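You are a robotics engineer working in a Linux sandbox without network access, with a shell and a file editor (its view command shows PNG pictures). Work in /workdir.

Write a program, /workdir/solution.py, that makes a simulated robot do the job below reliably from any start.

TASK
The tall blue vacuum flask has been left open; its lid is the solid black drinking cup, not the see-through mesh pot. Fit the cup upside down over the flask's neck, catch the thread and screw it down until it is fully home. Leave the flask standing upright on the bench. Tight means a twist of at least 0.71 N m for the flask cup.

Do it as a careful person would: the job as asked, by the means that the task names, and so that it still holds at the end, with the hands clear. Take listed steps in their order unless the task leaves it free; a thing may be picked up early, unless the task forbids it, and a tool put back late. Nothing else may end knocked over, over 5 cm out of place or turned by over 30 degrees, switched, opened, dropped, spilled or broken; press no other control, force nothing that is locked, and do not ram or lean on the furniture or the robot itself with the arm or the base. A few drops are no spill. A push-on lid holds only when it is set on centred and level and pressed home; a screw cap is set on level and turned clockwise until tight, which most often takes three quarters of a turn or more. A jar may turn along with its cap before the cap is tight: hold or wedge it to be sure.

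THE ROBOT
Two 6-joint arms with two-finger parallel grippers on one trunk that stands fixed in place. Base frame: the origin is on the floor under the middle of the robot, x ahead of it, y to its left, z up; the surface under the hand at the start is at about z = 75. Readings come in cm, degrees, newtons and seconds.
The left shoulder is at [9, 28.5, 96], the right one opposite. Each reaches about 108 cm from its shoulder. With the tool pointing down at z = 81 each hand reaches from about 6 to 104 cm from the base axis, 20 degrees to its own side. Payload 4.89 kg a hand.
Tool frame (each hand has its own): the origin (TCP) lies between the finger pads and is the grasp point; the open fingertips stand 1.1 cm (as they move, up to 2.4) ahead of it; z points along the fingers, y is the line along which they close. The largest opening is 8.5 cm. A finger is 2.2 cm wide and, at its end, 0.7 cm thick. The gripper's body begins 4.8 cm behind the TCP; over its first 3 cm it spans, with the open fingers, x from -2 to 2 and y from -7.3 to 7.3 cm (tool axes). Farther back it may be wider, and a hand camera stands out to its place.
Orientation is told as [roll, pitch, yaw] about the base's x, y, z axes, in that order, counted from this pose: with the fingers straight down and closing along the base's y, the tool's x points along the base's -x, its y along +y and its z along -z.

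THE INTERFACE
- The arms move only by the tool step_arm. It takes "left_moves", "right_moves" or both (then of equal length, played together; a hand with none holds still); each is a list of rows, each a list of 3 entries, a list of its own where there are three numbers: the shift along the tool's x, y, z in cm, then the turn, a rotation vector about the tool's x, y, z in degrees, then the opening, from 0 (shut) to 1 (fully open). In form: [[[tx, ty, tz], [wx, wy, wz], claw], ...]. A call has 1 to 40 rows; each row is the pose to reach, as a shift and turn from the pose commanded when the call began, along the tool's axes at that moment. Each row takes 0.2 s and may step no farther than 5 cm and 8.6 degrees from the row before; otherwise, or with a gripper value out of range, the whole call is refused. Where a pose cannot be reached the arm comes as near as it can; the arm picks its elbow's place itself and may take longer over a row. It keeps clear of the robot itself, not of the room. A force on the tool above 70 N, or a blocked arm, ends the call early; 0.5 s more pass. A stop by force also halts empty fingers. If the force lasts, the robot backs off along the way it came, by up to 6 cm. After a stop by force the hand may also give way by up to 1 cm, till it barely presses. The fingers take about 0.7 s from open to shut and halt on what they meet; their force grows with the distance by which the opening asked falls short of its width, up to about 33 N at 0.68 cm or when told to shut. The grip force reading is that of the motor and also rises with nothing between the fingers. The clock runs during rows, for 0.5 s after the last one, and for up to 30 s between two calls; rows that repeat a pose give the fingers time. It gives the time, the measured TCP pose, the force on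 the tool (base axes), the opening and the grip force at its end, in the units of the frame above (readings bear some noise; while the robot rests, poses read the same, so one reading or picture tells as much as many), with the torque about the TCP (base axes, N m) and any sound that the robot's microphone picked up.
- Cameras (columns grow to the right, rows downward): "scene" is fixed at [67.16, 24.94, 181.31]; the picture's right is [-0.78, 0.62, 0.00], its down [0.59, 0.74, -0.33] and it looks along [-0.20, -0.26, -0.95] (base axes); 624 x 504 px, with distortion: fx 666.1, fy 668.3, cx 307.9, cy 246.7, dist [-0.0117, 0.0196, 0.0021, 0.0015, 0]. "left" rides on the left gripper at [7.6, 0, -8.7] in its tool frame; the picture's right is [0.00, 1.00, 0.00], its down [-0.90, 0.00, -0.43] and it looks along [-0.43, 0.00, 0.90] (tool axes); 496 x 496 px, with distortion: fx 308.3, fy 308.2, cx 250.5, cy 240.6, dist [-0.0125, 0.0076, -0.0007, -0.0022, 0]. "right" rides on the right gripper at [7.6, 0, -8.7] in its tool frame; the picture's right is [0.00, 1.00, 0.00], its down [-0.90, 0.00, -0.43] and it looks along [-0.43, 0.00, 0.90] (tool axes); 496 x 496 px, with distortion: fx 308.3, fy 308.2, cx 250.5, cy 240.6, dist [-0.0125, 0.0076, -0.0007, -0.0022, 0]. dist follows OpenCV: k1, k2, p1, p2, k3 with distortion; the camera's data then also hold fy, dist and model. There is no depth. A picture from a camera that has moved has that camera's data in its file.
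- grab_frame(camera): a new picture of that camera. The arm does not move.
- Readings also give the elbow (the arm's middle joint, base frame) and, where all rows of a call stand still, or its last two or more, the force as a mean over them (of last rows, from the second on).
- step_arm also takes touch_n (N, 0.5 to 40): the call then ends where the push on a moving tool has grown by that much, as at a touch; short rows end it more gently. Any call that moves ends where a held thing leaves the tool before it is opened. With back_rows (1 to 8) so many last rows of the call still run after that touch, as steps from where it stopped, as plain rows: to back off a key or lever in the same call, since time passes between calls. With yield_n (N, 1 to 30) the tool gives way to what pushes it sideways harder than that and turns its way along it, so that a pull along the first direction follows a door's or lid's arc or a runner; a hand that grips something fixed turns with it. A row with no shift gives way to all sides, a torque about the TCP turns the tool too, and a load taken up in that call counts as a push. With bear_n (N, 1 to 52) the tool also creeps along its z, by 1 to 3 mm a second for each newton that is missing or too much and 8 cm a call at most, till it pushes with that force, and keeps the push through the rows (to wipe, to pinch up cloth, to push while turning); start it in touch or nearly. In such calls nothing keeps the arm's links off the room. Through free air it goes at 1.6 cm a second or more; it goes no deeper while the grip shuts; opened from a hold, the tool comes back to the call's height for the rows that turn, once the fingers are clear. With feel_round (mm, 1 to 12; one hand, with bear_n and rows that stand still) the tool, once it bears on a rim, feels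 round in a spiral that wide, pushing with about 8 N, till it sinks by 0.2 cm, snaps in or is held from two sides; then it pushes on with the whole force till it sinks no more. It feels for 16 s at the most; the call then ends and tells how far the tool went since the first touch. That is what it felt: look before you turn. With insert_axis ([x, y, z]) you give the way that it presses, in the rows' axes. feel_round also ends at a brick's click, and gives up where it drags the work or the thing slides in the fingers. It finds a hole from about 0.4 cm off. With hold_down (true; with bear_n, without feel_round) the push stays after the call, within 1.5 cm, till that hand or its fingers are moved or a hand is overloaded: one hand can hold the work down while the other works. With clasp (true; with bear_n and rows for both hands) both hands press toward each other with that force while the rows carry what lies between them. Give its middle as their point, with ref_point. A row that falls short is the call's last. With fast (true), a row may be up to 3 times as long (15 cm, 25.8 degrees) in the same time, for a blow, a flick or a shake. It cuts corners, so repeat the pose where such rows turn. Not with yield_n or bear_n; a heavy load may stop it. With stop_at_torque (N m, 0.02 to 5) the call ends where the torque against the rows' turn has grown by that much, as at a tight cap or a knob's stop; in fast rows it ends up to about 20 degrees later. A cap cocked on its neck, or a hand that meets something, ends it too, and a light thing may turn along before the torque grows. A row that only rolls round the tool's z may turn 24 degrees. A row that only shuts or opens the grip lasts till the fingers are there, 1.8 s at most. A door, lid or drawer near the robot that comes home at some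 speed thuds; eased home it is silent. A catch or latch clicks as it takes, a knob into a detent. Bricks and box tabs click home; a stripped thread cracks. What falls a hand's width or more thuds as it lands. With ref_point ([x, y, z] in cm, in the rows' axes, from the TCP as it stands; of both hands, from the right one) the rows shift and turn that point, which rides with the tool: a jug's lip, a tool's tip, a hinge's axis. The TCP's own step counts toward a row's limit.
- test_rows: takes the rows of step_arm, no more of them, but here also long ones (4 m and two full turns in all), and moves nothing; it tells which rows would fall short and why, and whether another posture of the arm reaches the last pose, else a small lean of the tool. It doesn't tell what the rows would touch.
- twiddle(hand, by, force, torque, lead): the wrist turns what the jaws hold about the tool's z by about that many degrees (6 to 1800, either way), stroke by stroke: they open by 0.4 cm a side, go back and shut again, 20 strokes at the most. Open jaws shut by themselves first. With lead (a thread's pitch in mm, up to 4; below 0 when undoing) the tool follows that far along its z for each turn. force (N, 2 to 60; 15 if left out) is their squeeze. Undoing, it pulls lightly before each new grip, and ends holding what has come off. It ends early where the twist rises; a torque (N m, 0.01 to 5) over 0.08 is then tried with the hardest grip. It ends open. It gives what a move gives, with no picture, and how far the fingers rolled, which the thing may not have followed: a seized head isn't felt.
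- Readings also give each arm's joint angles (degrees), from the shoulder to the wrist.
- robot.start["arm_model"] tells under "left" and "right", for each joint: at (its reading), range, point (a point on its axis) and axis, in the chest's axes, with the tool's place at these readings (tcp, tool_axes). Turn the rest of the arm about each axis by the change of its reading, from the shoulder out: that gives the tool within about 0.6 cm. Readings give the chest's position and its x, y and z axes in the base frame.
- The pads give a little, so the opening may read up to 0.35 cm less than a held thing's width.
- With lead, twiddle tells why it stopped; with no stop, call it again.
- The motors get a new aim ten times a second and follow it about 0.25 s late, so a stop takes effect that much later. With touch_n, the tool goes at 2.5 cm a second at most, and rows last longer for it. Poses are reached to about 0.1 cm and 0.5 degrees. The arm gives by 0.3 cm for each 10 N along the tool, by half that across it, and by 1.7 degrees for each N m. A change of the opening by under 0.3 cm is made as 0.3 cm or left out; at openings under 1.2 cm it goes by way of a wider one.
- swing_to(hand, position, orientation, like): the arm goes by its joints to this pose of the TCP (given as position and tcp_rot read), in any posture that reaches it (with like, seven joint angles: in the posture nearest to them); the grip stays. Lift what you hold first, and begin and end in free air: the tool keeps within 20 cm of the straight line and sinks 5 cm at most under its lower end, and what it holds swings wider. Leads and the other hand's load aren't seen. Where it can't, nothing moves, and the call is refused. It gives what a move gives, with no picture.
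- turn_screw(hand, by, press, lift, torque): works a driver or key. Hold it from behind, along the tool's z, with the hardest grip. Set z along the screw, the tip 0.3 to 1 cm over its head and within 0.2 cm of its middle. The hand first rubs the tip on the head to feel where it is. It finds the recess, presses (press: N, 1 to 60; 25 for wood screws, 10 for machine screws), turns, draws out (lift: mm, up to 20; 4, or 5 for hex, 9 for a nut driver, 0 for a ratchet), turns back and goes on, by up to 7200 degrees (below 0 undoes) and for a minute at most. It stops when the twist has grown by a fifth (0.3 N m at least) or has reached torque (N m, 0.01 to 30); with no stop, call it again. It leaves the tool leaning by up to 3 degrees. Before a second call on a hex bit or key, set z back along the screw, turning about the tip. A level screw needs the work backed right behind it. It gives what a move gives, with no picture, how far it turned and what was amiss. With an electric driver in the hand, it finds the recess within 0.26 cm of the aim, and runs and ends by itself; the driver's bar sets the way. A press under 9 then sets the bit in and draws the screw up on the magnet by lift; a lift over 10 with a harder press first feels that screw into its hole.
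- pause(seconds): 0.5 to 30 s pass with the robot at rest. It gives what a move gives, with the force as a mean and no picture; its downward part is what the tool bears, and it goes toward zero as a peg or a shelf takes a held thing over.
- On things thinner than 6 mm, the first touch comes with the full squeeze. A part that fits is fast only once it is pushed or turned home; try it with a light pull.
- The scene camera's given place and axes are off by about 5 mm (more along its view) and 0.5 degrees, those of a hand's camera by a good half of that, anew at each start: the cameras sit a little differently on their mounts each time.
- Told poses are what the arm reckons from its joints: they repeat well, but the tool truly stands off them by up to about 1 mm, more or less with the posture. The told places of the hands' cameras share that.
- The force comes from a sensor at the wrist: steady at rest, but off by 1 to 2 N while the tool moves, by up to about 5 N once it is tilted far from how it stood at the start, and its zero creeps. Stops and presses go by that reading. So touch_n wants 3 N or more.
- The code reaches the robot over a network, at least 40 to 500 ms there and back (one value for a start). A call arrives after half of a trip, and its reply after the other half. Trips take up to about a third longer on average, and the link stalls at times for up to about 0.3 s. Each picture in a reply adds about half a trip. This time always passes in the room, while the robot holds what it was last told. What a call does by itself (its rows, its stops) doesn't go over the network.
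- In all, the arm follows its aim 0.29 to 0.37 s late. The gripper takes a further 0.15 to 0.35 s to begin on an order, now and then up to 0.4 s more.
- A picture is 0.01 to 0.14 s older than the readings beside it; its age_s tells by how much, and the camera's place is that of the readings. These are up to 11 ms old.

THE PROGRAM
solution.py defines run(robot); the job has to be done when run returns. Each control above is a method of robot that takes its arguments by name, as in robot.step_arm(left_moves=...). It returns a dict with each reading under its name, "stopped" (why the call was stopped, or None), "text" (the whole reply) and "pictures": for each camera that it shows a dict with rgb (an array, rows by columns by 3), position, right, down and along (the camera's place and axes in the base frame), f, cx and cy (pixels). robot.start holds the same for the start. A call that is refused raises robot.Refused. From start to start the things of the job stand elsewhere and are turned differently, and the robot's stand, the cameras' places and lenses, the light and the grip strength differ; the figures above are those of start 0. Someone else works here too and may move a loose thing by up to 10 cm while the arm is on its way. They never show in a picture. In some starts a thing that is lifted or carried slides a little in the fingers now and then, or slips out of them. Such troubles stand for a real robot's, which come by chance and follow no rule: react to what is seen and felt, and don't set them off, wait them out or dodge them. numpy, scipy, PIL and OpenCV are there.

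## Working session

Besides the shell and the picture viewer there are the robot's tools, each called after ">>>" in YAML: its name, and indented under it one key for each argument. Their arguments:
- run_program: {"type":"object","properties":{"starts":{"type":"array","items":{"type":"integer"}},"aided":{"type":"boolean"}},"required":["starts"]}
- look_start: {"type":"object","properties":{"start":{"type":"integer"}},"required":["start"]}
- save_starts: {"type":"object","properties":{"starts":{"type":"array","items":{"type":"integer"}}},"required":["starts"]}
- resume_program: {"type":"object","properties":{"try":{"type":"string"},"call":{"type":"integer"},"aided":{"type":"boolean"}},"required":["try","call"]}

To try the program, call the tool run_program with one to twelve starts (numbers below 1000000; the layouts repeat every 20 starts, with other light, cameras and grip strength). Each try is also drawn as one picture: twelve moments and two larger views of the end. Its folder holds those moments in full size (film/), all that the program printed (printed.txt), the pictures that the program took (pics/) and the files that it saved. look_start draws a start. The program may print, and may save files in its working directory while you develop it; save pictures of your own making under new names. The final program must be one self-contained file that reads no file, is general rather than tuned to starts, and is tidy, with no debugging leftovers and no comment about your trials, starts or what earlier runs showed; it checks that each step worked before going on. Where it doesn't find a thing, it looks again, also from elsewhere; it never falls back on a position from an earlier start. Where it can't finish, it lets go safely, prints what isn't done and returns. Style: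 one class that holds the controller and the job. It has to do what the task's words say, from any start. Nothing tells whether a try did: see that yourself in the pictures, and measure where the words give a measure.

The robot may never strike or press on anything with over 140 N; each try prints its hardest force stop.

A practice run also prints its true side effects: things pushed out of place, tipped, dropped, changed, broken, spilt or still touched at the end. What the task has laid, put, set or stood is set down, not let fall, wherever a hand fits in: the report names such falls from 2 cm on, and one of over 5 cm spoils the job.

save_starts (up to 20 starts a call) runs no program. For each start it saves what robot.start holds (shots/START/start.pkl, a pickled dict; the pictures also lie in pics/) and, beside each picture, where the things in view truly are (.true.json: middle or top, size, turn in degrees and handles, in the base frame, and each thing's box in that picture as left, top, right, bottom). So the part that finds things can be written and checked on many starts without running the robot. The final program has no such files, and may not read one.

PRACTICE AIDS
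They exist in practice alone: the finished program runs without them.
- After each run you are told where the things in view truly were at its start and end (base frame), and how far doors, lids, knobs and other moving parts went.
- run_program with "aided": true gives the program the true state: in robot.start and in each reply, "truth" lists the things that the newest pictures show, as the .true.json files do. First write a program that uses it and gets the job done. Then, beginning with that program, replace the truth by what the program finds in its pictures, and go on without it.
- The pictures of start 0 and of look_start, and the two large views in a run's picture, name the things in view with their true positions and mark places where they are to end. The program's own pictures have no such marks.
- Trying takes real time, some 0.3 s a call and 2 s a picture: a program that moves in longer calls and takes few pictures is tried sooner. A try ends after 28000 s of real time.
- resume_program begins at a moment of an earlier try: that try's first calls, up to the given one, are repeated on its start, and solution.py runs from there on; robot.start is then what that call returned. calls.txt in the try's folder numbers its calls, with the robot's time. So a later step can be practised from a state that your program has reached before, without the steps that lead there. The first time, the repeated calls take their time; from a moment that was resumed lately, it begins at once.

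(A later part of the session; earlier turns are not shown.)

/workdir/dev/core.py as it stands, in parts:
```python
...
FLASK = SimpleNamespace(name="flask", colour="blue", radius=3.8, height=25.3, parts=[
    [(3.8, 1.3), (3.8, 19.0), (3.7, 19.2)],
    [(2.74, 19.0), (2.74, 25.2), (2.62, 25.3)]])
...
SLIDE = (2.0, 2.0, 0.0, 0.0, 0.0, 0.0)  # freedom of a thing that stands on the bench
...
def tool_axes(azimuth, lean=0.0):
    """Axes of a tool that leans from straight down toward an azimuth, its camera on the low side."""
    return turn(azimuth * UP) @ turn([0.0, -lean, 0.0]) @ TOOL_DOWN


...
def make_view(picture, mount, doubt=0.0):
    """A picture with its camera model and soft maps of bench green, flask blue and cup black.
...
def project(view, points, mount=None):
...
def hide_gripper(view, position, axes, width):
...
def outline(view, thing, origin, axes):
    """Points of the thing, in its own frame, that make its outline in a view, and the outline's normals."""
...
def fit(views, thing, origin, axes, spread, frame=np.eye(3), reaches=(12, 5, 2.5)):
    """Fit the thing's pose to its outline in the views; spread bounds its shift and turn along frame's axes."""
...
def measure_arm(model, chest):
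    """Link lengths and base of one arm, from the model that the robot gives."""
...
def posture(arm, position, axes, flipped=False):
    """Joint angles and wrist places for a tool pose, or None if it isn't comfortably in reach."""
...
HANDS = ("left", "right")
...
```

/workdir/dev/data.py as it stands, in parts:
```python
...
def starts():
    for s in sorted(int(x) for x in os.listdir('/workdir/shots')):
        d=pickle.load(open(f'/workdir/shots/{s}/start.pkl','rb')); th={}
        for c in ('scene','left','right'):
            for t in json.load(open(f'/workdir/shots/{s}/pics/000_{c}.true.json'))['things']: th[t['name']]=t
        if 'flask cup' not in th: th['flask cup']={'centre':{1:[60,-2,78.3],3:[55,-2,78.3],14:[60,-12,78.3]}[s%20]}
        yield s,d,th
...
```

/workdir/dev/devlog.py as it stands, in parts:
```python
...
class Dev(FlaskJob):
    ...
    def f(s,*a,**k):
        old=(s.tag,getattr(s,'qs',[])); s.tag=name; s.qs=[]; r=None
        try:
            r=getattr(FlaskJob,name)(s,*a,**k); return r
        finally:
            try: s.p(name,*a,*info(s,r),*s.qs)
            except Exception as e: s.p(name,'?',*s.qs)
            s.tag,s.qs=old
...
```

>>> run_program:
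  starts: [27,21,29,32,34,37]
  aided: true

```text
start 27: the program ran to its end; ended at 167 s after 75 calls; force stops 0; side effects: none; picture: runs/012_start27/film.png
truly, at the start (base frame, cm): vacuum flask middle [77.4, 18.7, 87.6], turned 175.0 degrees; rubber stamp middle [46.0, 37.0, 78.9], turned -100.0 degrees; packing carton back flap middle [57.5, -30.6, 86.8], turned to 4.0 degrees (shut -90.0, open 60.0); ink pad middle [50.0, 25.0, 75.8], turned -90.0 degrees; packing carton right flap middle [67.3, -16.4, 86.3], turned to 5.0 degrees (shut -90.0, open 60.0); marker pen middle [68.0, 29.0, 75.9], turned 110.0 degrees; job card middle [50.0, 51.0, 75.0], turned -94.0 degrees
truly, at the end (base frame, cm): vacuum flask middle [77.4, 18.7, 87.6], turned 169.0 degrees; packing carton back flap middle [57.5, -30.6, 86.8], turned to 4.0 degrees (shut -90.0, open 60.0); rubber stamp middle [46.0, 37.0, 78.9], turned -100.0 degrees; packing carton left flap middle [68.7, -43.8, 86.3], turned to 7.0 degrees (shut -90.0, open 60.0); job card middle [50.0, 51.0, 75.0], turned -94.0 degrees
truly, parts that move: packing carton back flap turns from -90 (shut) to 60 (open) degrees: 4 at the start, 4 to 4 on the way, 4 at the end; packing carton right flap turns from -90 (shut) to 60 (open) degrees: 5 at the start, 5 to 5 on the way, 5 at the end; packing carton left flap turns from -90 (shut) to 60 (open) degrees: 7 at the start, 7 to 7 on the way, 7 at the end; packing carton front flap turns from -90 (shut) to 60 (open) degrees: 6 at the start, 6 to 6 on the way, 6 at the end
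  0.0 survey [77.45, 18.77] [60.15, -8.0]
 15.5 inspect_flask left [-0.01, -0.03] 0.78/0.00 0.79/0.01 0.77/0.01
 32.4 inspect_flask right [-0.04, 0.05] 0.75/0.00 0.78/0.00 0.72/0.00
 32.4 plan_hold 65.0 True
 46.3 plan_grasp 48.29
 67.7 take_cup 7.36 0.79/0.00 0.71/0.01 0.66/0.03 0.92/0.03 0.66/0.02 mouth[ 0.   -0.    3.73] true[-0.04  0.04  3.81] tilt 0
 94.0 hold_flask 65.0 True [-0.12, 0.09] 7.31 0 0.76/0.35 0.50/0.20 0.39/0.13
101.6 aim_cup [0.02, -0.03] mouth[0.02 0.   3.8 ] true[ 0.   -0.03  3.83] tilt 0 1.00/0.18
108.3 seat_cup 20.28
145.8 screw_cup 0.84 19.94 240:0.08 98:-0.41 2:0.48 4:0.68 4:0.82 2:0.79 2:0.75 2:0.86 3:0.56
Done: the cup is screwed home on the flask with 0.84 N m.
167.1 end

start 21: the program ran to its end; ended at 170 s after 77 calls; force stops 0; side effects: none; picture: runs/012_start21/film.png
truly, at the start (base frame, cm): vacuum flask middle [65.1, 18.0, 87.6], turned -90.0 degrees; packing carton back flap middle [57.5, -25.6, 86.8], turned to 4.0 degrees (shut -90.0, open 60.0); packing carton right flap middle [67.3, -11.4, 86.3], turned to 5.0 degrees (shut -90.0, open 60.0); flask cup middle [60.0, -2.0, 78.3], turned 90.0 degrees; pen pot middle [48.0, 14.0, 79.9], turned 90.0 degrees; rubber stamp middle [46.0, 42.0, 78.9], turned -100.0 degrees
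truly, at the end (base frame, cm): vacuum flask middle [65.1, 18.0, 87.6], turned -101.0 degrees; packing carton back flap middle [57.5, -25.6, 86.8], turned to 4.0 degrees (shut -90.0, open 60.0); flask cup middle [65.1, 18.0, 98.2], turned -119.0 degrees; rubber stamp middle [46.0, 42.0, 78.9], turned -100.0 degrees; packing carton left flap middle [68.7, -38.8, 86.3], turned to 7.0 degrees (shut -90.0, open 60.0)
truly, parts that move: packing carton back flap turns from -90 (shut) to 60 (open) degrees: 4 at the start, 4 to 4 on the way, 4 at the end; packing carton right flap turns from -90 (shut) to 60 (open) degrees: 5 at the start, 5 to 5 on the way, 5 at the end; packing carton left flap turns from -90 (shut) to 60 (open) degrees: 7 at the start, 7 to 7 on the way, 7 at the end; packing carton front flap turns from -90 (shut) to 60 (open) degrees: 6 at the start, 6 to 6 on the way, 6 at the end
  0.0 survey [64.79, 17.19] [58.96, -1.59]
 14.6 inspect_flask right [-0.02, -0.11] 0.57/0.00 0.61/0.00 0.53/0.00
 30.7 inspect_flask left [0.04, -0.04] 0.67/0.00 0.64/0.00 0.67/0.00
 30.7 plan_hold -100.0 False
 53.0 hold_flask -100.0 False [0.03, -0.04] 7.31 0 0.75/0.05 0.69/0.10 0.53/0.06
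 61.1 plan_grasp 44.95
 81.6 take_cup 7.31 0.65/0.03 0.80/0.01 0.68/0.09 0.77/0.17 0.61/0.04 mouth[ 0.   -0.    3.77] true[-0.1  -0.01  3.78] tilt 0
 89.1 aim_cup [0.01, -0.11] mouth[-0.05 -0.    3.68] true[0.03 0.03 3.74] tilt 1 0.57/0.07
 96.0 seat_cup 20.38
146.9 screw_cup 1.1 20.07 240:0.09 97:-0.44 2:0.46 4:0.62 4:0.75 2:0.75 2:0.64 2:-0.87 2:0.21 3:0.69 4:0.99 2:1.10
Done: the cup is screwed home on the flask with 1.10 N m.
170.1 end

start 29: the program ran to its end; ended at 154 s after 72 calls; force stops 0; side effects: none; picture: runs/012_start29/film.png
truly, at the start (base frame, cm): vacuum flask middle [54.4, 4.8, 87.6], turned -76.0 degrees; packing carton right flap middle [62.3, -16.4, 86.3], turned to 5.0 degrees (shut -90.0, open 60.0); packing carton back flap middle [52.5, -30.6, 86.8], turned to 4.0 degrees (shut -90.0, open 60.0); packing carton front flap middle [73.7, -29.4, 86.7], turned to 6.0 degrees (shut -90.0, open 60.0); flask cup middle [55.0, -7.0, 78.3], turned 90.0 degrees; packing carton left flap middle [63.7, -43.8, 86.3], turned to 7.0 degrees (shut -90.0, open 60.0); packing carton middle [63.0, -30.0, 78.1], turned 93.0 degrees; pen pot middle [43.0, 9.0, 79.9], turned 90.0 degrees
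truly, at the end (base frame, cm): vacuum flask middle [54.4, 4.9, 87.6], turned -83.0 degrees; packing carton back flap middle [52.5, -30.6, 86.8], turned to 4.0 degrees (shut -90.0, open 60.0); packing carton left flap middle [63.7, -43.8, 86.3], turned to 7.0 degrees (shut -90.0, open 60.0); rubber stamp middle [41.0, 37.0, 78.9], turned -100.0 degrees; flask cup middle [54.4, 4.9, 98.2], turned -127.0 degrees; packing carton right flap middle [62.3, -16.4, 86.3], turned to 5.0 degrees (shut -90.0, open 60.0); ink pad middle [45.0, 25.0, 75.8], turned -90.0 degrees; job card middle [45.0, 51.0, 75.0], turned -94.0 degrees
truly, parts that move: packing carton right flap turns from -90 (shut) to 60 (open) degrees: 5 at the start, 5 to 5 on the way, 5 at the end; packing carton back flap turns from -90 (shut) to 60 (open) degrees: 4 at the start, 4 to 4 on the way, 4 at the end; packing carton front flap turns from -90 (shut) to 60 (open) degrees: 6 at the start, 6 to 6 on the way, 6 at the end; packing carton left flap turns from -90 (shut) to 60 (open) degrees: 7 at the start, 7 to 7 on the way, 7 at the end
  0.0 survey [54.3, 5.06] [54.72, -7.28]
 14.9 inspect_flask right [0.02, 0.0] 0.91/0.00 0.85/0.00 0.85/0.00
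 31.3 inspect_flask left [0.0, -0.01] 0.84/0.00 0.86/0.00 0.89/0.00
 31.3 plan_hold -95.0 False
 52.7 hold_flask -95.0 False [-0.01, -0.01] 7.28 0 0.99/0.05 0.98/0.03 0.95/0.03
 60.5 plan_grasp 52.61
 80.2 take_cup 7.36 0.73/0.00 0.78/0.00 0.59/0.03 0.65/0.11 0.56/0.04 mouth[ 0.11 -0.    3.87] true[0.07 0.06 3.85] tilt 0
 87.3 aim_cup [-0.04, 0.02] mouth[0.11 0.   3.66] true[ 0.07 -0.    3.84] tilt 0 0.98/0.04
 93.9 seat_cup 20.5
134.4 screw_cup 0.94 19.98 240:0.08 98:-0.49 2:0.44 4:0.69 4:0.79 2:0.85 2:0.88 2:0.88 2:0.95 2:0.96 2:0.91
135.9 MOVED  flask cup [54.4, 4.8, 98.2] [54.4, 5.5, 98.3] 2
142.7 MOVED  vacuum flask [54.4, 5.2, 87.7] [54.4, 4.9, 87.6] 0
142.7 MOVED  flask cup [54.4, 5.5, 98.3] [54.4, 4.9, 98.2] 0
Done: the cup is screwed home on the flask with 0.94 N m.
153.5 end

start 32: the program ran to its end; ended at 225 s after 120 calls; force stops 0; side effects: none; picture: runs/012_start32/film.png
truly, at the start (base frame, cm): vacuum flask middle [48.0, 6.4, 87.6], turned -5.0 degrees; packing carton right flap middle [57.3, -21.4, 86.3], turned to 5.0 degrees (shut -90.0, open 60.0); packing carton back flap middle [47.5, -35.6, 86.8], turned to 4.0 degrees (shut -90.0, open 60.0); marker pen middle [58.0, 24.0, 75.9], turned 110.0 degrees; white tub lid middle [70.0, 0.0, 82.9], turned 90.0 degrees; ink pad middle [40.0, 20.0, 75.8], turned -90.0 degrees; pen pot middle [38.0, 4.0, 79.9], turned 90.0 degrees; rubber stamp middle [36.0, 32.0, 78.9], turned -100.0 degrees; flask cup middle [50.0, -12.0, 78.3], turned 90.0 degrees
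truly, at the end (base frame, cm): vacuum flask middle [48.0, 6.4, 87.6], turned -5.0 degrees; packing carton back flap middle [47.5, -35.6, 86.8], turned to 4.0 degrees (shut -90.0, open 60.0); packing carton left flap middle [58.7, -48.8, 86.3], turned to 7.0 degrees (shut -90.0, open 60.0); packing carton right flap middle [57.3, -21.4, 86.3], turned to 5.0 degrees (shut -90.0, open 60.0); rubber stamp middle [36.0, 32.0, 78.9], turned -100.0 degrees; packing carton front flap middle [68.7, -34.4, 86.7], turned to 6.0 degrees (shut -90.0, open 60.0); job card middle [40.0, 46.0, 75.0], turned -94.0 degrees; packing carton middle [58.0, -35.0, 78.1], turned 93.0 degrees
truly, parts that move: packing carton right flap turns from -90 (shut) to 60 (open) degrees: 5 at the start, 5 to 5 on the way, 5 at the end; packing carton back flap turns from -90 (shut) to 60 (open) degrees: 4 at the start, 4 to 4 on the way, 4 at the end; packing carton left flap turns from -90 (shut) to 60 (open) degrees: 7 at the start, 7 to 7 on the way, 7 at the end; packing carton front flap turns from -90 (shut) to 60 (open) degrees: 6 at the start, 6 to 6 on the way, 6 at the end
  0.0 survey [48.25, 6.7] [50.99, -11.61]
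 16.9 inspect_flask right [0.25, 0.3] 0.84/0.00 0.74/0.00 0.24/0.01
Setback: the flask isn't where it was.
 23.3 survey [48.19, 6.75] [50.99, -11.61]
 40.8 inspect_flask right [-0.06, -0.13] 0.58/0.00 0.75/0.01 0.79/0.00
 59.1 inspect_flask left [0.02, -0.02] 0.84/0.00 0.92/0.00 0.89/0.00
 59.1 plan_hold -95.0 False
 81.4 hold_flask -95.0 False [0.02, -0.02] 7.33 0 0.92/0.11 0.97/0.09 0.98/0.10
 89.7 plan_grasp 49.65
111.7 STOP take_cup stopped in row 14 (right hand): the held thing left the tool; the commanded pose is now the measured one
111.7 SOUND , 0.0, 96.0]
chest axes: [[1.0, 0.0, -0.0001], [0.0, 1.0, 0.0], [0.0001, 0.0, 1.0]]
heard: thud
stopped in row 14 (right hand): the held thing left the tool; the commanded pose is now the measured one
111.7 take_cup 5.88 0.56/0.02 0.76/0.01 0.60/0.13 0.78/0.13 0.58/0.03 mouth[-0.02 -0.    3.82] true[-0.18 -0.04  3.85] tilt 0
Setback: the right hand lost its hold.
171.9 survey [47.99, 6.36] [61.84, -17.62]
Setback: the cup can't be seen.
219.4 survey [47.98, 6.34] [61.81, -17.63]
Setback: the cup can't be seen.
Not done: the cup is not screwed tight on the flask.
225.0 end

start 34: the program ran to its end; ended at 274 s after 128 calls; force stops 0; side effects: none; picture: runs/012_start34/film.png
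truly, at the start (base frame, cm): vacuum flask middle [62.3, -0.6, 87.6], turned -164.0 degrees; packing carton back flap middle [57.5, -35.6, 86.8], turned to 4.0 degrees (shut -90.0, open 60.0); packing carton right flap middle [67.3, -21.4, 86.3], turned to 5.0 degrees (shut -90.0, open 60.0); flask cup middle [60.0, -12.0, 78.3], turned 90.0 degrees; packing carton front flap middle [78.7, -34.4, 86.7], turned to 6.0 degrees (shut -90.0, open 60.0); packing carton left flap middle [68.7, -48.8, 86.3], turned to 7.0 degrees (shut -90.0, open 60.0); pen pot middle [48.0, 4.0, 79.9], turned 90.0 degrees; packing carton middle [68.0, -35.0, 78.1], turned 93.0 degrees
truly, at the end (base frame, cm): vacuum flask middle [62.4, -0.5, 87.6], turned -176.0 degrees; packing carton back flap middle [57.5, -35.6, 86.8], turned to 4.0 degrees (shut -90.0, open 60.0); rubber stamp middle [46.0, 32.0, 78.9], turned -100.0 degrees; packing carton left flap middle [68.7, -48.8, 86.3], turned to 7.0 degrees (shut -90.0, open 60.0); packing carton right flap middle [67.3, -21.4, 86.3], turned to 5.0 degrees (shut -90.0, open 60.0); job card middle [50.0, 46.0, 75.0], turned -94.0 degrees
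truly, parts that move: packing carton back flap turns from -90 (shut) to 60 (open) degrees: 4 at the start, 4 to 4 on the way, 4 at the end; packing carton right flap turns from -90 (shut) to 60 (open) degrees: 5 at the start, 5 to 5 on the way, 5 at the end; packing carton front flap turns from -90 (shut) to 60 (open) degrees: 6 at the start, 6 to 6 on the way, 6 at the end; packing carton left flap turns from -90 (shut) to 60 (open) degrees: 7 at the start, 7 to 7 on the way, 7 at the end
  0.0 survey [62.03, -0.74] [59.68, -12.18]
 14.9 inspect_flask right [-0.0, -0.02] 0.49/0.00 0.66/0.00 0.69/0.00
 31.2 inspect_flask left [0.03, 0.02] 0.84/0.00 0.82/0.00 0.83/0.00
 31.2 plan_hold -95.0 False
 52.0 hold_flask -95.0 False [0.02, 0.02] 7.33 0 0.87/0.15 0.87/0.14 0.88/0.13
 59.7 plan_grasp 36.48
 80.1 take_cup 7.23 0.73/0.01 0.76/0.00 0.58/0.03 0.81/0.10 0.68/0.03 mouth[0.03 0.   3.81] true[-0.03  0.02  3.83] tilt 0
 85.2 aim_cup [0.02, 0.02] mouth[0.18 0.   3.56] true[0.05 0.02 3.83] tilt 0 0.00/0.00
 85.2 seat_cup 29.37
Setback: the flask isn't where it was.
 87.4 plan_grasp 36.48
117.7 survey [62.3, -0.64] [61.61, -12.45]
132.6 inspect_flask right [0.04, -0.05] 0.56/0.00 0.71/0.00 0.79/0.00
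148.9 inspect_flask left [0.03, 0.01] 0.83/0.00 0.80/0.00 0.82/0.01
148.9 plan_hold -95.0 False
169.4 hold_flask -95.0 False [0.05, 0.01] 7.33 0 0.86/0.18 0.89/0.17 0.90/0.16
177.2 plan_grasp 36.52
197.2 take_cup 7.2 0.75/0.00 0.82/0.00 0.64/0.04 0.76/0.05 0.70/0.05 mouth[-0.01 -0.    3.81] true[-0.1   0.01  3.83] tilt 0
204.5 aim_cup [0.04, -0.05] mouth[0.13 0.   3.57] true[-0.07 -0.04  3.75] tilt 0 0.39/0.06
211.1 seat_cup 20.53
254.0 screw_cup 0.95 19.93 239:0.09 99:-0.38 3:0.26 4:0.37 4:0.58 4:0.75 2:0.78 2:0.84 2:0.91 2:0.98 3:0.98 2:0.85
256.2 MOVED  vacuum flask [62.3, -0.5, 87.7] [62.4, -0.2, 87.7] 2
256.2 MOVED  flask cup [62.3, -0.5, 98.2] [62.4, 0.1, 98.3] 2
262.8 MOVED  vacuum flask [62.4, -0.2, 87.7] [62.4, -0.5, 87.6] 0
262.8 MOVED  flask cup [62.4, 0.1, 98.3] [62.4, -0.5, 98.2] 0
Done: the cup is screwed home on the flask with 0.95 N m.
273.5 end

start 37: the program ran to its end; ended at 150 s after 71 calls; force stops 0; side effects: none; picture: runs/012_start37/film.png
truly, at the start (base frame, cm): vacuum flask middle [68.5, 0.4, 87.6], turned -91.0 degrees; packing carton back flap middle [57.5, -35.6, 86.8], turned to 4.0 degrees (shut -90.0, open 60.0); packing carton right flap middle [67.3, -21.4, 86.3], turned to 5.0 degrees (shut -90.0, open 60.0); packing carton left flap middle [68.7, -48.8, 86.3], turned to 7.0 degrees (shut -90.0, open 60.0); rubber stamp middle [46.0, 32.0, 78.9], turned -100.0 degrees; flask cup middle [60.0, -12.0, 78.3], turned 90.0 degrees; packing carton front flap middle [78.7, -34.4, 86.7], turned to 6.0 degrees (shut -90.0, open 60.0); ink pad middle [50.0, 20.0, 75.8], turned -90.0 degrees; pen pot middle [48.0, 4.0, 79.9], turned 90.0 degrees
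truly, at the end (base frame, cm): vacuum flask middle [68.6, 0.4, 87.6], turned -101.0 degrees; packing carton back flap middle [57.5, -35.6, 86.8], turned to 4.0 degrees (shut -90.0, open 60.0); rubber stamp middle [46.0, 32.0, 78.9], turned -100.0 degrees; packing carton left flap middle [68.7, -48.8, 86.3], turned to 7.0 degrees (shut -90.0, open 60.0); packing carton right flap middle [67.3, -21.4, 86.3], turned to 5.0 degrees (shut -90.0, open 60.0)
truly, parts that move: packing carton back flap turns from -90 (shut) to 60 (open) degrees: 4 at the start, 4 to 4 on the way, 4 at the end; packing carton right flap turns from -90 (shut) to 60 (open) degrees: 5 at the start, 5 to 5 on the way, 5 at the end; packing carton left flap turns from -90 (shut) to 60 (open) degrees: 7 at the start, 7 to 7 on the way, 7 at the end; packing carton front flap turns from -90 (shut) to 60 (open) degrees: 6 at the start, 6 to 6 on the way, 6 at the end
  0.0 survey [68.44, 0.44] [61.22, -12.0]
 14.9 inspect_flask right [0.07, -0.08] 0.79/0.00 0.85/0.00 0.77/0.00
 31.1 inspect_flask left [0.06, -0.06] 0.84/0.00 0.87/0.00 0.86/0.00
 31.1 plan_hold -100.0 False
 52.2 hold_flask -100.0 False [0.04, -0.05] 7.31 0 1.00/0.01 0.99/0.02 0.99/0.01
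 59.9 plan_grasp 46.51
 79.5 take_cup 7.31 0.90/0.00 0.63/0.00 0.61/0.03 0.78/0.03 0.60/0.03 mouth[ 0.   -0.    3.79] true[-0.07  0.09  3.79] tilt 0
 86.6 aim_cup [0.08, -0.12] mouth[0.03 0.   3.44] true[-0.04 -0.01  3.78] tilt 0 1.00/0.07
 93.1 seat_cup 20.63
131.7 screw_cup 1.0 19.9 240:0.09 99:-0.50 2:0.40 4:0.66 4:0.49 4:0.47 3:0.87 2:0.81 2:0.96 2:1.01
133.2 MOVED  flask cup [68.4, 0.4, 98.2] [68.6, 0.9, 98.3] 1
139.5 MOVED  flask cup [68.6, 0.8, 98.3] [68.6, 0.4, 98.2] 0
Done: the cup is screwed home on the flask with 1.00 N m.
150.4 end
```

```bash
cd /workdir/dev; cat > v.py <<'E'
from core import *; import pickle,sys
def load(r): return pickle.load(open(f'/workdir/runs/{r}/log.pkl','rb'))
def ev(e,hide_all=True):
    v=make_view(e['pic'],e['mount'],1. if e['cam']=='scene' else .2)
    for h in HANDS: hide_gripper(v,*e['pose'][h],e['width'][h])
    return v
def tr(e,n):
    for t in e['truth'] or []:
        if t['name']==n: return t
def pic(v,f=None,thing=None,sc=1):
    im=v.rgb[:,:,::-1].clip(0,255).astype(np.uint8).copy(); im[v.clear<.5,2]=120
    im=cv2.resize(im,None,fx=sc,fy=sc,interpolation=cv2.INTER_CUBIC)
    if f:
        l,n=outline(v,thing,f.origin,f.axes)
        if len(l):
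            for p in project(v,f.origin+l@f.axes.T): cv2.circle(im,tuple(((p+.5)*sc-.5).round().astype(int)),1,(0,255,255),-1)
        for e in f.edges:
            if e.view is v:
                for p in e.pixels: cv2.circle(im,tuple(((p+.5)*sc-.5).round().astype(int)),1,(0,0,255),-1)
    return im
def maps(v): return (np.dstack([v.maps['blue'],v.maps['bench'],v.maps['black']])*255).astype(np.uint8)
def sheet(ims,cols,out='/workdir/dev/t.png',h=440):
    ims=[cv2.resize(i,(int(i.shape[1]*h/i.shape[0]),h),interpolation=cv2.INTER_AREA) for i in ims]
    rows=[np.hstack(ims[i:i+cols]) for i in range(0,len(ims),cols)]; w=max(r.shape[1] for r in rows)
    cv2.imwrite(out,np.vstack([np.pad(r,((0,0),(0,w-r.shape[1]),(0,0))) for r in rows]))
E
python3 - <<'E'
from v import *
ims=[]
for r,tag,k in (('012_start32','inspect_flask',2),('012_start34','aim_cup',0),('012_start34','aim_cup',1),('012_start27','hold_flask',2)):
    e=[e for e in load(r) if e['tag']==tag][k]; v=ev(e); f=fit([v],FLASK,e['flask'],np.eye(3),SLIDE); print(f.quality,f.origin)
    ims+=[pic(v,f,FLASK),maps(v)]
sheet(ims,4)
E
cat ../runs/012_start21/calls.txt | tail -32 | cut -c1-170
```

```text
0.5157894736842106 [48.1527553   6.08971474 75.        ]
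0.0 [62.32186564 -0.57587459 75.        ]
0.3898305084745763 [62.34079651 -0.6477314  75.        ]
0.391304347826087 [77.33389176 18.90951338 75.        ]
46 89.1 s step_arm
47 93.6 s step_arm
48 96.0 s step_arm
49 97.1 s step_arm
50 105.9 s step_arm
51 108.3 s step_arm
52 113.9 s step_arm
53 117.0 s step_arm
54 119.3 s step_arm
55 123.8 s step_arm
56 125.4 s step_arm
57 126.9 s step_arm
58 128.5 s step_arm
59 130.0 s step_arm
60 131.6 s step_arm
61 133.2 s step_arm
62 137.3 s step_arm
63 139.7 s step_arm
64 140.7 s step_arm
65 142.2 s step_arm
66 143.8 s step_arm
67 145.3 s step_arm
68 146.9 s step_arm
69 148.4 s step_arm
70 150.0 s step_arm
71 155.6 s step_arm
72 157.3 s step_arm
73 158.9 s step_arm
74 161.0 s step_arm
75 163.0 s step_arm
76 165.4 s step_arm
77 170.1 s step_arm
```

View /workdir/dev/t.png

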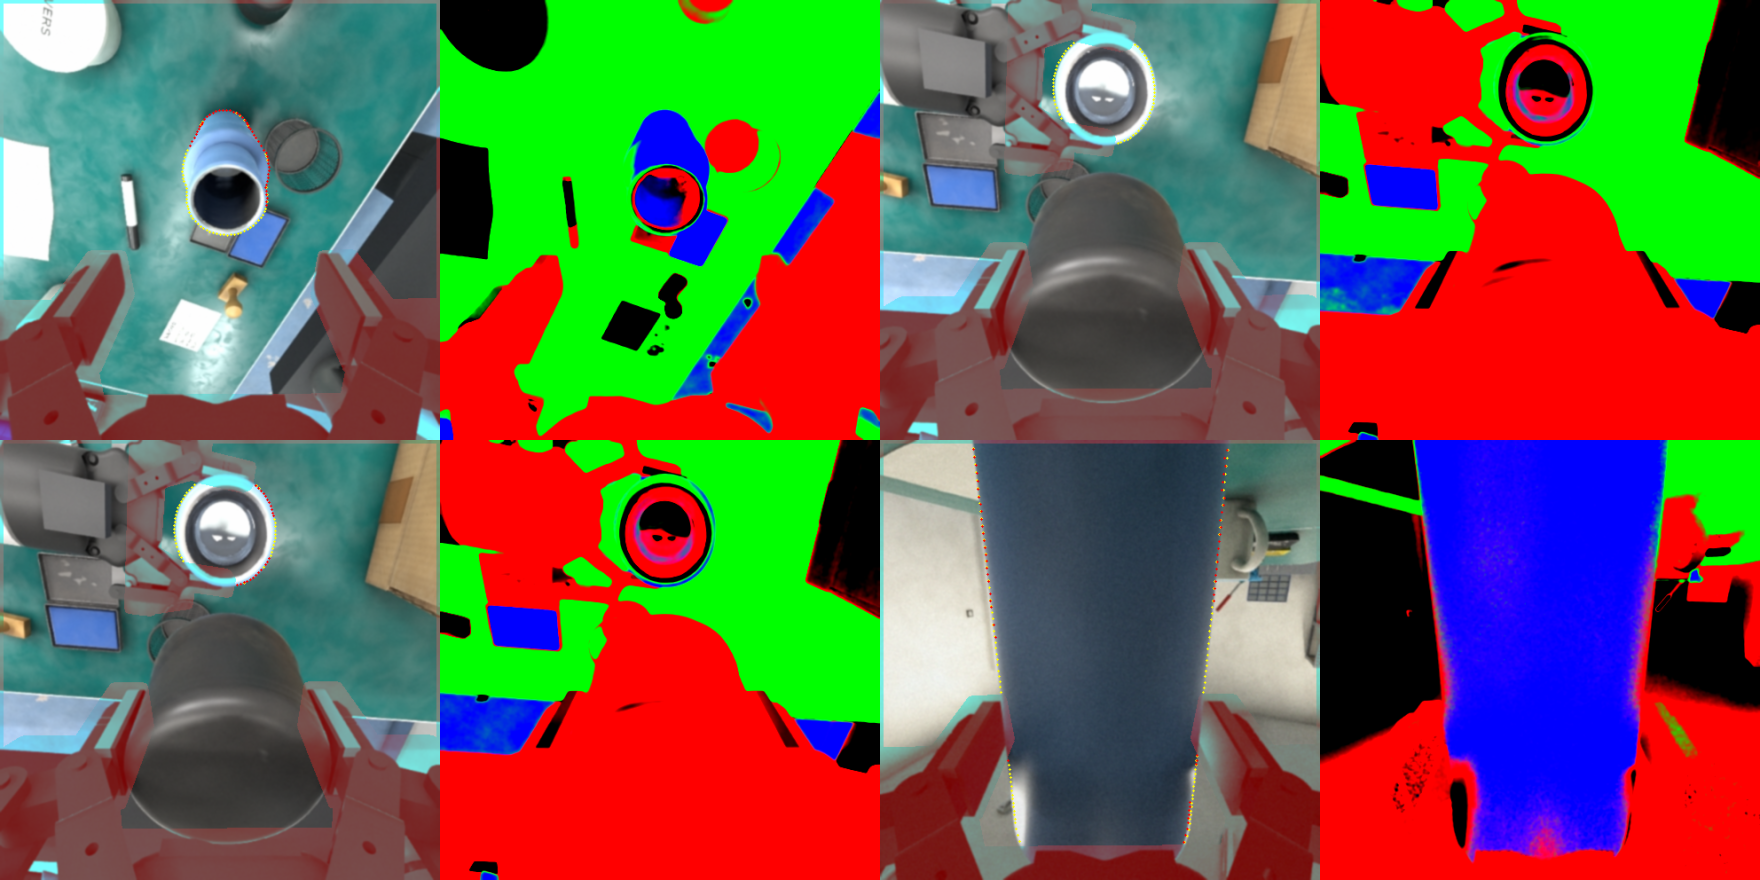

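View /workdir/runs/012_start32/film.png

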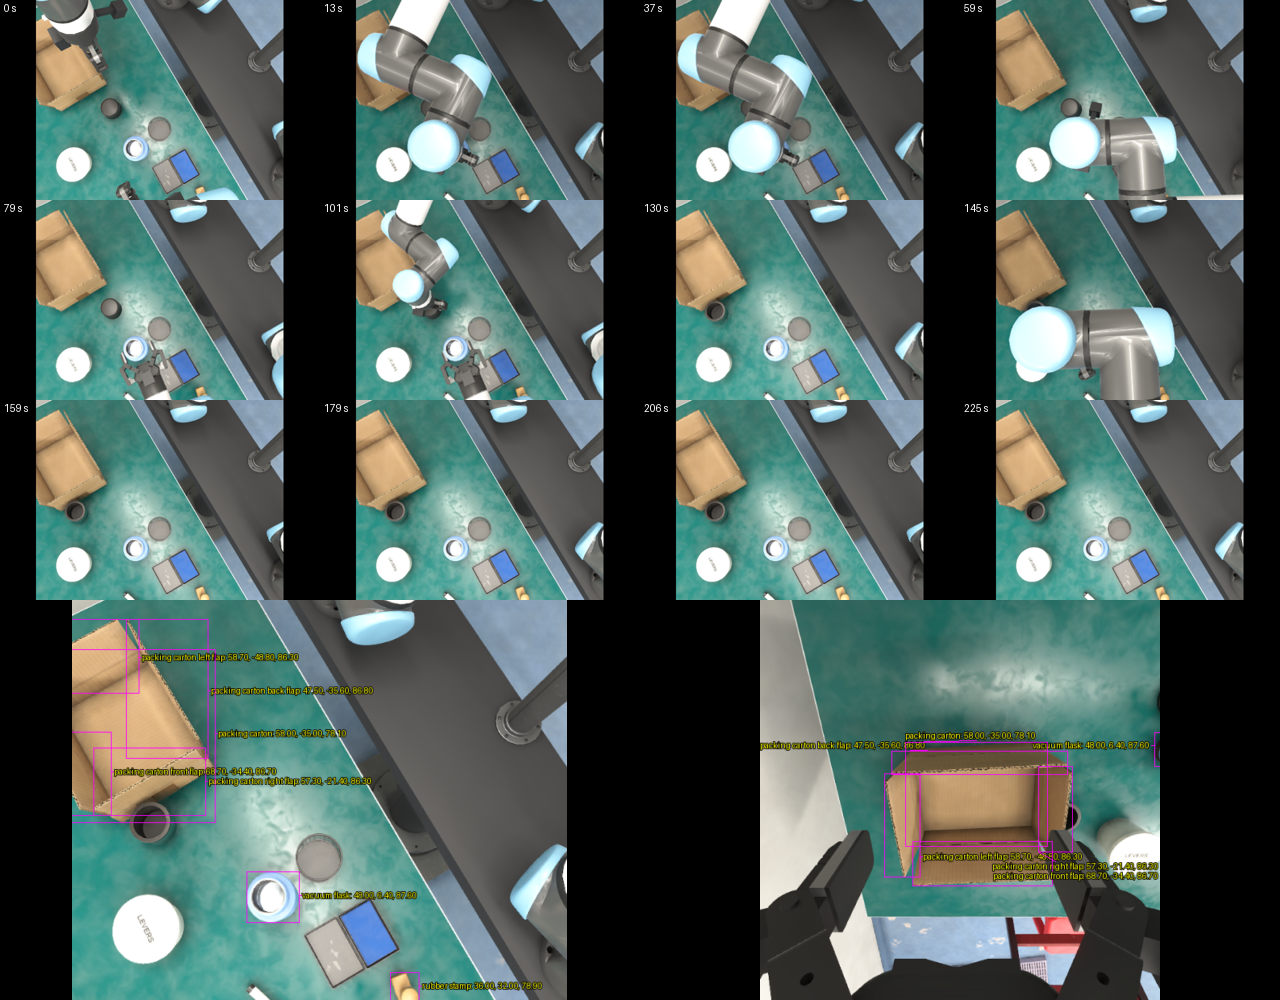

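```bash
cd /workdir/dev; cat > x1.py <<'E'
def run(robot):
    S={'s':robot.start}
    def st(rows,**k):
        S['s']=s=robot.step_arm(right_moves=[[[0,0,0],[0,0,a],0] for a in rows],**k); return s
    def pr(tag):
        s=S['s']; T={t['name']:t for t in s['truth']}
        print(tag,'%.1f'%s['time_s'],'z',s['right_position'][2],'yaw',s['right_tcp_rot'][2],'F',[round(x) for x in s['right_force']],'T',s['right_ft_torque'][2],s['left_ft_torque'][2],'FL',[round(x) for x in s['left_force']],'w',s['right_gripper_width'],s['left_gripper_width'],[(T[n]['yaw'],T[n]['tilt']) for n in('vacuum flask','flask cup') if n in T],s['stopped'] or '')
    print(S['s']['right_finger_force'],S['s']['left_finger_force']); pr('0')
    for k in range(9):
        a=4 if k<3 else 2
        st([a/2,a,a,a]); pr('s')
        S['s']=robot.pause(seconds=.5); pr(' p')
E
cp x1.py ../solution.py
```

```text
(no output)
```

>>> resume_program:
  try: "012_start21"
  call: 55
  aided: true

```text
start 21: the program ran to its end; ended at 147 s after 18 calls; force stops 0; side effects: flask is still touched; flask/cap is still touched; picture: runs/013_start21/film.png
truly, at the start (base frame, cm): vacuum flask middle [65.1, 18.0, 87.6], turned -90.0 degrees; packing carton back flap middle [57.5, -25.6, 86.8], turned to 4.0 degrees (shut -90.0, open 60.0); packing carton right flap middle [67.3, -11.4, 86.3], turned to 5.0 degrees (shut -90.0, open 60.0); flask cup middle [60.0, -2.0, 78.3], turned 90.0 degrees; pen pot middle [48.0, 14.0, 79.9], turned 90.0 degrees; rubber stamp middle [46.0, 42.0, 78.9], turned -100.0 degrees
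truly, at the end (base frame, cm): vacuum flask middle [65.2, 18.0, 87.6], turned -102.0 degrees; flask cup middle [65.2, 18.0, 98.2], turned -117.0 degrees; white tub lid middle [80.0, 10.0, 82.9], turned 90.0 degrees; white parts tub middle [80.0, 10.0, 79.0], turned 90.0 degrees; pen pot middle [48.0, 14.0, 79.9], turned 90.0 degrees; marker pen middle [68.0, 34.0, 75.9], turned 110.0 degrees; ink pad middle [50.0, 30.0, 75.8], turned -90.0 degrees; packing carton right flap middle [67.3, -11.4, 86.3], turned to 5.0 degrees (shut -90.0, open 60.0); rubber stamp middle [46.0, 42.0, 78.9], turned -100.0 degrees; wiping cloth middle [91.8, 40.2, 75.1], its own corners [[104.3, 30.4, 75.1], [101.8, 52.0, 75.1], [80.0, 49.6, 75.1], [82.4, 28.0, 75.1]], 100% lying open; mug middle [74.0, 56.0, 79.7], turned -130.0 degrees; job card middle [50.0, 56.0, 75.0], turned -94.0 degrees; packing carton back flap middle [57.5, -25.6, 86.8], turned to 4.0 degrees (shut -90.0, open 60.0); packing carton front flap middle [78.7, -24.4, 86.7], turned to 6.0 degrees (shut -90.0, open 60.0)
truly, parts that move: packing carton back flap turns from -90 (shut) to 60 (open) degrees: 4 at the start, 4 to 4 on the way, 4 at the end; packing carton right flap turns from -90 (shut) to 60 (open) degrees: 5 at the start, 5 to 5 on the way, 5 at the end; packing carton left flap turns from -90 (shut) to 60 (open) degrees: 7 at the start, 7 to 7 on the way, 7 at the end; packing carton front flap turns from -90 (shut) to 60 (open) degrees: 6 at the start, 6 to 6 on the way, 6 at the end
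36.3 36.7
0 123.8 z 98.77 yaw 98.9 F [1, -2, 1] T -0.44 0.43 FL [-2, -1, 0] w 7.36 7.31 [(-90.0, 0), (-96.0, 0)] stopped in row 18 (right hand): the torque grew by the amount asked; the commanded pose is now the measured one
s 125.4 z 98.77 yaw 97.3 F [1, 0, 0] T 0.47 -0.47 FL [-2, 1, 0] w 7.36 7.31 [(-91.0, 0), (-97.0, 0)] 
 p 126.4 z 98.77 yaw 97.3 F [0, 0, 0] T 0.45 -0.44 FL [-1, 1, 0] w 7.36 7.31 [(-91.0, 0), (-97.0, 0)] 
s 128.0 z 98.76 yaw 93.4 F [0, -1, 0] T 0.63 -0.64 FL [-1, 1, 0] w 7.36 7.31 [(-92.0, 0), (-101.0, 0)] 
 p 129.0 z 98.76 yaw 93.4 F [0, 0, 0] T 0.62 -0.67 FL [-1, 1, 0] w 7.36 7.31 [(-92.0, 0), (-101.0, 0)] 
s 130.6 z 98.75 yaw 89.8 F [1, -1, 0] T 0.74 -0.7 FL [1, 0, 0] w 7.36 7.31 [(-93.0, 0), (-105.0, 0)] 
 p 131.6 z 98.75 yaw 89.7 F [0, -1, 0] T 0.65 -0.62 FL [0, 0, 0] w 7.36 7.31 [(-93.0, 0), (-105.0, 0)] 
s 133.2 z 98.74 yaw 87.7 F [1, 0, 1] T 0.73 -0.61 FL [0, 0, 0] w 7.36 7.31 [(-94.0, 0), (-107.0, 0)] 
 p 134.2 z 98.74 yaw 87.6 F [1, 0, 1] T 0.67 -0.59 FL [0, -1, 0] w 7.36 7.28 [(-94.0, 0), (-107.0, 0)] 
s 135.8 z 98.74 yaw 85.6 F [0, 0, 0] T 0.63 -0.61 FL [0, -1, 0] w 7.36 7.28 [(-96.0, 0), (-109.0, 0)] 
 p 136.9 z 98.74 yaw 85.3 F [0, 0, 1] T 0.5 -0.49 FL [0, -1, 0] w 7.36 7.28 [(-96.0, 0), (-109.0, 0)] 
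s 138.4 z 98.74 yaw 83.3 F [0, 0, 1] T 0.62 -0.57 FL [2, -1, 0] w 7.36 7.25 [(-98.0, 0), (-111.0, 0)] 
 p 139.5 z 98.74 yaw 83.0 F [0, 0, 0] T 0.45 -0.39 FL [2, -1, 0] w 7.36 7.2 [(-98.0, 0), (-112.0, 0)] 
s 141.0 z 98.74 yaw 81.3 F [0, 1, 0] T 0.6 -0.57 FL [0, -1, 0] w 7.36 7.17 [(-100.0, 0), (-113.0, 0)] 
 p 142.1 z 98.74 yaw 81.2 F [0, 1, 1] T 0.58 -0.54 FL [1, -1, 0] w 7.36 7.17 [(-100.0, 0), (-113.0, 0)] 
s 143.7 z 98.75 yaw 79.8 F [1, 1, 1] T 0.79 -0.77 FL [1, -2, 1] w 7.36 7.17 [(-101.0, 0), (-115.0, 0)] 
 p 144.7 z 98.75 yaw 79.7 F [0, 1, 1] T 0.73 -0.68 FL [1, -2, 1] w 7.36 7.17 [(-101.0, 0), (-115.0, 0)] 
s 146.3 z 98.74 yaw 78.1 F [-1, 2, 1] T 0.93 -0.93 FL [2, -2, 0] w 7.36 7.17 [(-102.0, 0), (-117.0, 0)] 
 p 147.3 z 98.74 yaw 78.0 F [-1, 2, 1] T 0.96 -0.98 FL [2, -3, 1] w 7.36 7.17 [(-102.0, 0), (-117.0, 0)]
```

```bash
cd /workdir/dev; python3 - <<'E'
from core import *; from data import *
s,d,th=next(starts())
arms={h:measure_arm(d['arm_model'][h],np.array(d['chest position'])) for h in('left','right')}
for M in ((45,0,120),(52,0,120),(45,0,126),(52,-5,122),(52,5,122)):
  for psi in (40,50,60,120,130,140):
    o=[];ok=True;low=999;gap=999
    for lean in (44,60,75,90,103):
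        P={}
        for h,az in(('right',psi),('left',psi-180)):
            ax=tool_axes(az,lean)
            for back in (10,2):
                p=posture(arms[h],np.array(M)-back*ax[:,2],ax)
                if p is None: ok=False; continue
                P[h]=p; o.append(p.joints); low=min(low,p.knuckle[2],p.wrist[2])
    if ok:
        o=np.array(o); print(M,psi,'low',round(low),'q',o.min(0).round()[[1,3,4,5,6]],o.max(0).round()[[1,3,4,5,6]])
E
```

```text
(no output)
```

```bash
cd /workdir/dev; python3 - <<'E'
from core import *; from data import *
s,d,th=next(starts())
arms={h:measure_arm(d['arm_model'][h],np.array(d['chest position'])) for h in('left','right')}
for M in ((45,0,120),(58,0,120),(45,0,110),(58,0,110)):
  for lean in (45,75,90,102):
    o=f'{M} {lean}: '
    for az in range(-180,180,10):
        ax=tool_axes(az,lean)
        o+=('|' if az%90==0 else '')+('#' if all(posture(arms['right'],np.array(M)-b*ax[:,2],ax) for b in (10,2)) else '.')
    print(o)
for az in (30,50,70,110,130,150):
    ax=tool_axes(az,90); a=arms['right']; import copy; b=copy.copy(a); b.range=np.array([[-179,179]]*7)+np.array([0,0,0,90,100,0,0])[:,None]; b.range[2]=0
    p=posture(b,np.array([50,0,118.])-5*ax[:,2],ax); print(az,p and p.joints.round(),p and p.knuckle.round())
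E
```

```text
(45, 0, 120) 45: |.........|...######|#########|#######..
(45, 0, 120) 75: |.........|...######|#########|#######..
(45, 0, 120) 90: |.........|.........|########.|.........
(45, 0, 120) 102: |.........|....##..#|#######.#|.######..
(58, 0, 120) 45: |.........|....#####|#########|#####....
(58, 0, 120) 75: |.........|....#####|#########|####.....
(58, 0, 120) 90: |.........|.......##|########.|.........
(58, 0, 120) 102: |.........|.......##|########.|.###.....
(45, 0, 110) 45: |#........|#########|#########|#########
(45, 0, 110) 75: |.........|..#######|#########|########.
(45, 0, 110) 90: |.........|.........|########.|.........
(45, 0, 110) 102: |.........|...###...|##.......|#######..
(58, 0, 110) 45: |.........|..#######|#########|######...
(58, 0, 110) 75: |.........|...######|#########|#####....
(58, 0, 110) 90: |.........|.......##|########.|.........
(58, 0, 110) 102: |.........|....#..##|#####....|.####....
30 [ 32.   7.   0. 133. 230.  92.   0.] [ 25. -15. 108.]
50 [ 13.   6.   0. 135. 231.  53.   0.] [ 31. -22. 108.]
70 [  2.  12.   0. 127. 229.  22.  -0.] [ 40. -27. 108.]
110 None None
130 None None
150 None None
```

```bash
cd /workdir/dev; python3 - <<'E'
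from core import *; from data import *
s,d,th=next(starts())
arms={h:measure_arm(d['arm_model'][h],np.array(d['chest position'])) for h in('left','right')}
res=[]
def margin(a,p): return np.min((np.minimum(p.joints-a.range[:,0],a.range[:,1]-p.joints))[[0,1,3,4,5,6]])
for M in itertools.product((45,52,60),(-10,0,10),(120,126)):
  M=np.array(M,float)
  for psi in range(60,150,10):
    for lr in (40,50,60,70):
      worst=99;low=999;sing=99
      for theta in (90,120,155,180,200):
        for h,az,lean in(('right',psi,lr),('left',psi-180,theta-lr)):
            ax=tool_axes(az,lean)
            for back in (10,2):
                p=posture(arms[h],M-back*ax[:,2],ax)
                if p is None: worst=-1; break
                worst=min(worst,margin(arms[h],p)); low=min(low,p.knuckle[2],p.wrist[2]); sing=min(sing,abs(p.joints[5]),180-abs(p.joints[5]))
        if worst<0: break
      if worst>0: res.append((round(min(worst,sing-5)),round(worst),round(sing),round(low),M.tolist(),psi,lr))
res.sort(reverse=True); print(len(res)); 
for r in res[:15]: print(r)
E
```

```text
133
(19, 21, 24, 96, [45.0, 10.0, 126.0], 80, 50)
(19, 21, 24, 90, [45.0, 10.0, 120.0], 80, 50)
(19, 19, 27, 90, [45.0, 0.0, 120.0], 60, 50)
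(18, 21, 23, 90, [52.0, 10.0, 120.0], 80, 50)
(17, 17, 29, 96, [52.0, 10.0, 126.0], 70, 50)
(17, 17, 29, 90, [52.0, 10.0, 120.0], 70, 50)
(16, 19, 21, 90, [45.0, 0.0, 120.0], 70, 50)
(16, 16, 30, 96, [45.0, 10.0, 126.0], 70, 50)
(16, 16, 30, 90, [45.0, 10.0, 120.0], 70, 50)
(15, 15, 27, 96, [45.0, 0.0, 126.0], 60, 50)
(15, 15, 23, 96, [52.0, 10.0, 126.0], 80, 50)
(14, 14, 29, 90, [60.0, 10.0, 120.0], 70, 50)
(14, 14, 28, 90, [52.0, 0.0, 120.0], 60, 50)
(14, 14, 20, 94, [52.0, 10.0, 126.0], 80, 40)
(14, 14, 20, 88, [52.0, 10.0, 120.0], 80, 40)
```

```bash
cd /workdir/dev; python3 - <<'E'
from core import *; from data import *
s,d,th=next(starts())
arms={h:measure_arm(d['arm_model'][h],np.array(d['chest position'])) for h in('left','right')}
res=[]
def margin(a,p): return np.min((np.minimum(p.joints-a.range[:,0],a.range[:,1]-p.joints))[[0,1,3,4,5,6]])
for M in itertools.product((40,46,52),(-12,-6,0),(126,130,135)):
  M=np.array(M,float)
  for psi in range(70,140,10):
    for ll in (45,50,55,60,65):
      worst=99;low=999;sing=99
      for theta in (90,120,155,180,195):
        for h,az,lean in(('right',psi,theta-ll),('left',psi-180,ll)):
            ax=tool_axes(az,lean)
            for back in (10,2):
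                p=posture(arms[h],M-back*ax[:,2],ax)
                if p is None: worst=-1; break
                worst=min(worst,margin(arms[h],p)); low=min(low,p.knuckle[2],p.wrist[2]); sing=min(sing,abs(p.joints[5]),180-abs(p.joints[5]))
        if worst<0: break
      if worst>0 and low>101: res.append((round(min(worst,sing-5)),round(worst),round(sing),round(low),M.tolist(),psi,ll))
res.sort(reverse=True); print(len(res)); 
for r in res[:12]: print(r)
for psi in (90,100,110):
  for lean in range(0,150,15):
    ax=tool_axes(psi,lean); p=posture(arms['right'],np.array([46,-10,130.])-8*ax[:,2],ax); print(psi,lean,p and p.joints.round())
E
```

```text
185
(18, 18, 26, 102, [46.0, -12.0, 130.0], 100, 50)
(18, 18, 26, 102, [40.0, -6.0, 130.0], 110, 50)
(17, 17, 27, 102, [40.0, -12.0, 130.0], 100, 50)
(16, 18, 21, 102, [40.0, -12.0, 130.0], 90, 50)
(16, 16, 31, 102, [52.0, -12.0, 130.0], 110, 50)
(15, 15, 33, 102, [46.0, -6.0, 130.0], 120, 50)
(15, 15, 26, 102, [46.0, -6.0, 130.0], 110, 50)
(15, 15, 26, 102, [40.0, 0.0, 130.0], 120, 50)
(15, 15, 20, 102, [40.0, -6.0, 130.0], 100, 50)
(14, 14, 33, 102, [40.0, 0.0, 130.0], 130, 50)
(14, 14, 32, 107, [46.0, -12.0, 135.0], 110, 50)
(14, 14, 32, 107, [40.0, -6.0, 135.0], 120, 50)
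90 0 [ 24.  12.   0.  39.  51.  90. -66.]
90 15 [ 14.   3.   0.  53.  60.  75. -76.]
90 30 [  4.  -4.   0.  65.  63.  60. -86.]
90 45 [ -6.  -9.   0.  76.  60.  45. -99.]
90 60 [ -14.  -12.    0.   83.   50.   33. -116.]
90 75 [ -18.  -10.    0.   88.   29.   23. -142.]
90 90 None
90 105 [-18.   8.   0.  95. -28.  23. 142.]
90 120 [-14.  18.   0. 101. -39.  33. 116.]
90 135 [ -6.  27.   0. 104. -43.  45.  99.]
100 0 [ 24.  12.   0.  39.  51.  90. -76.]
100 15 [ 14.   5.   0.  50.  56.  75. -86.]
100 30 [  4.   0.   0.  59.  56.  60. -97.]
100 45 [  -5.   -3.    0.   67.   50.   47. -111.]
100 60 [ -11.   -3.    0.   74.   38.   36. -128.]
100 75 [ -15.   -0.    0.   78.   20.   29. -151.]
100 90 None
100 105 [-15.  14.   0.  87. -22.  29. 151.]
100 120 [-11.  22.   0.  93. -33.  36. 128.]
100 135 [ -5.  30.   0.  97. -39.  47. 111.]
110 0 [ 24.  12.   0.  39.  51.  90. -86.]
110 15 [ 14.   8.   0.  46.  52.  75. -97.]
110 30 [   4.    5.    0.   52.   49.   61. -108.]
110 45 [  -3.    4.    0.   59.   41.   50. -121.]
110 60 [  -9.    5.    0.   64.   29.   41. -138.]
110 75 [ -12.    9.    0.   68.   13.   35. -158.]
110 90 None
110 105 [-12.  20.   0.  78. -19.  35. 158.]
110 120 [ -9.  27.   0.  84. -30.  41. 138.]
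110 135 [ -3.  33.   0.  89. -36.  50. 121.]
```

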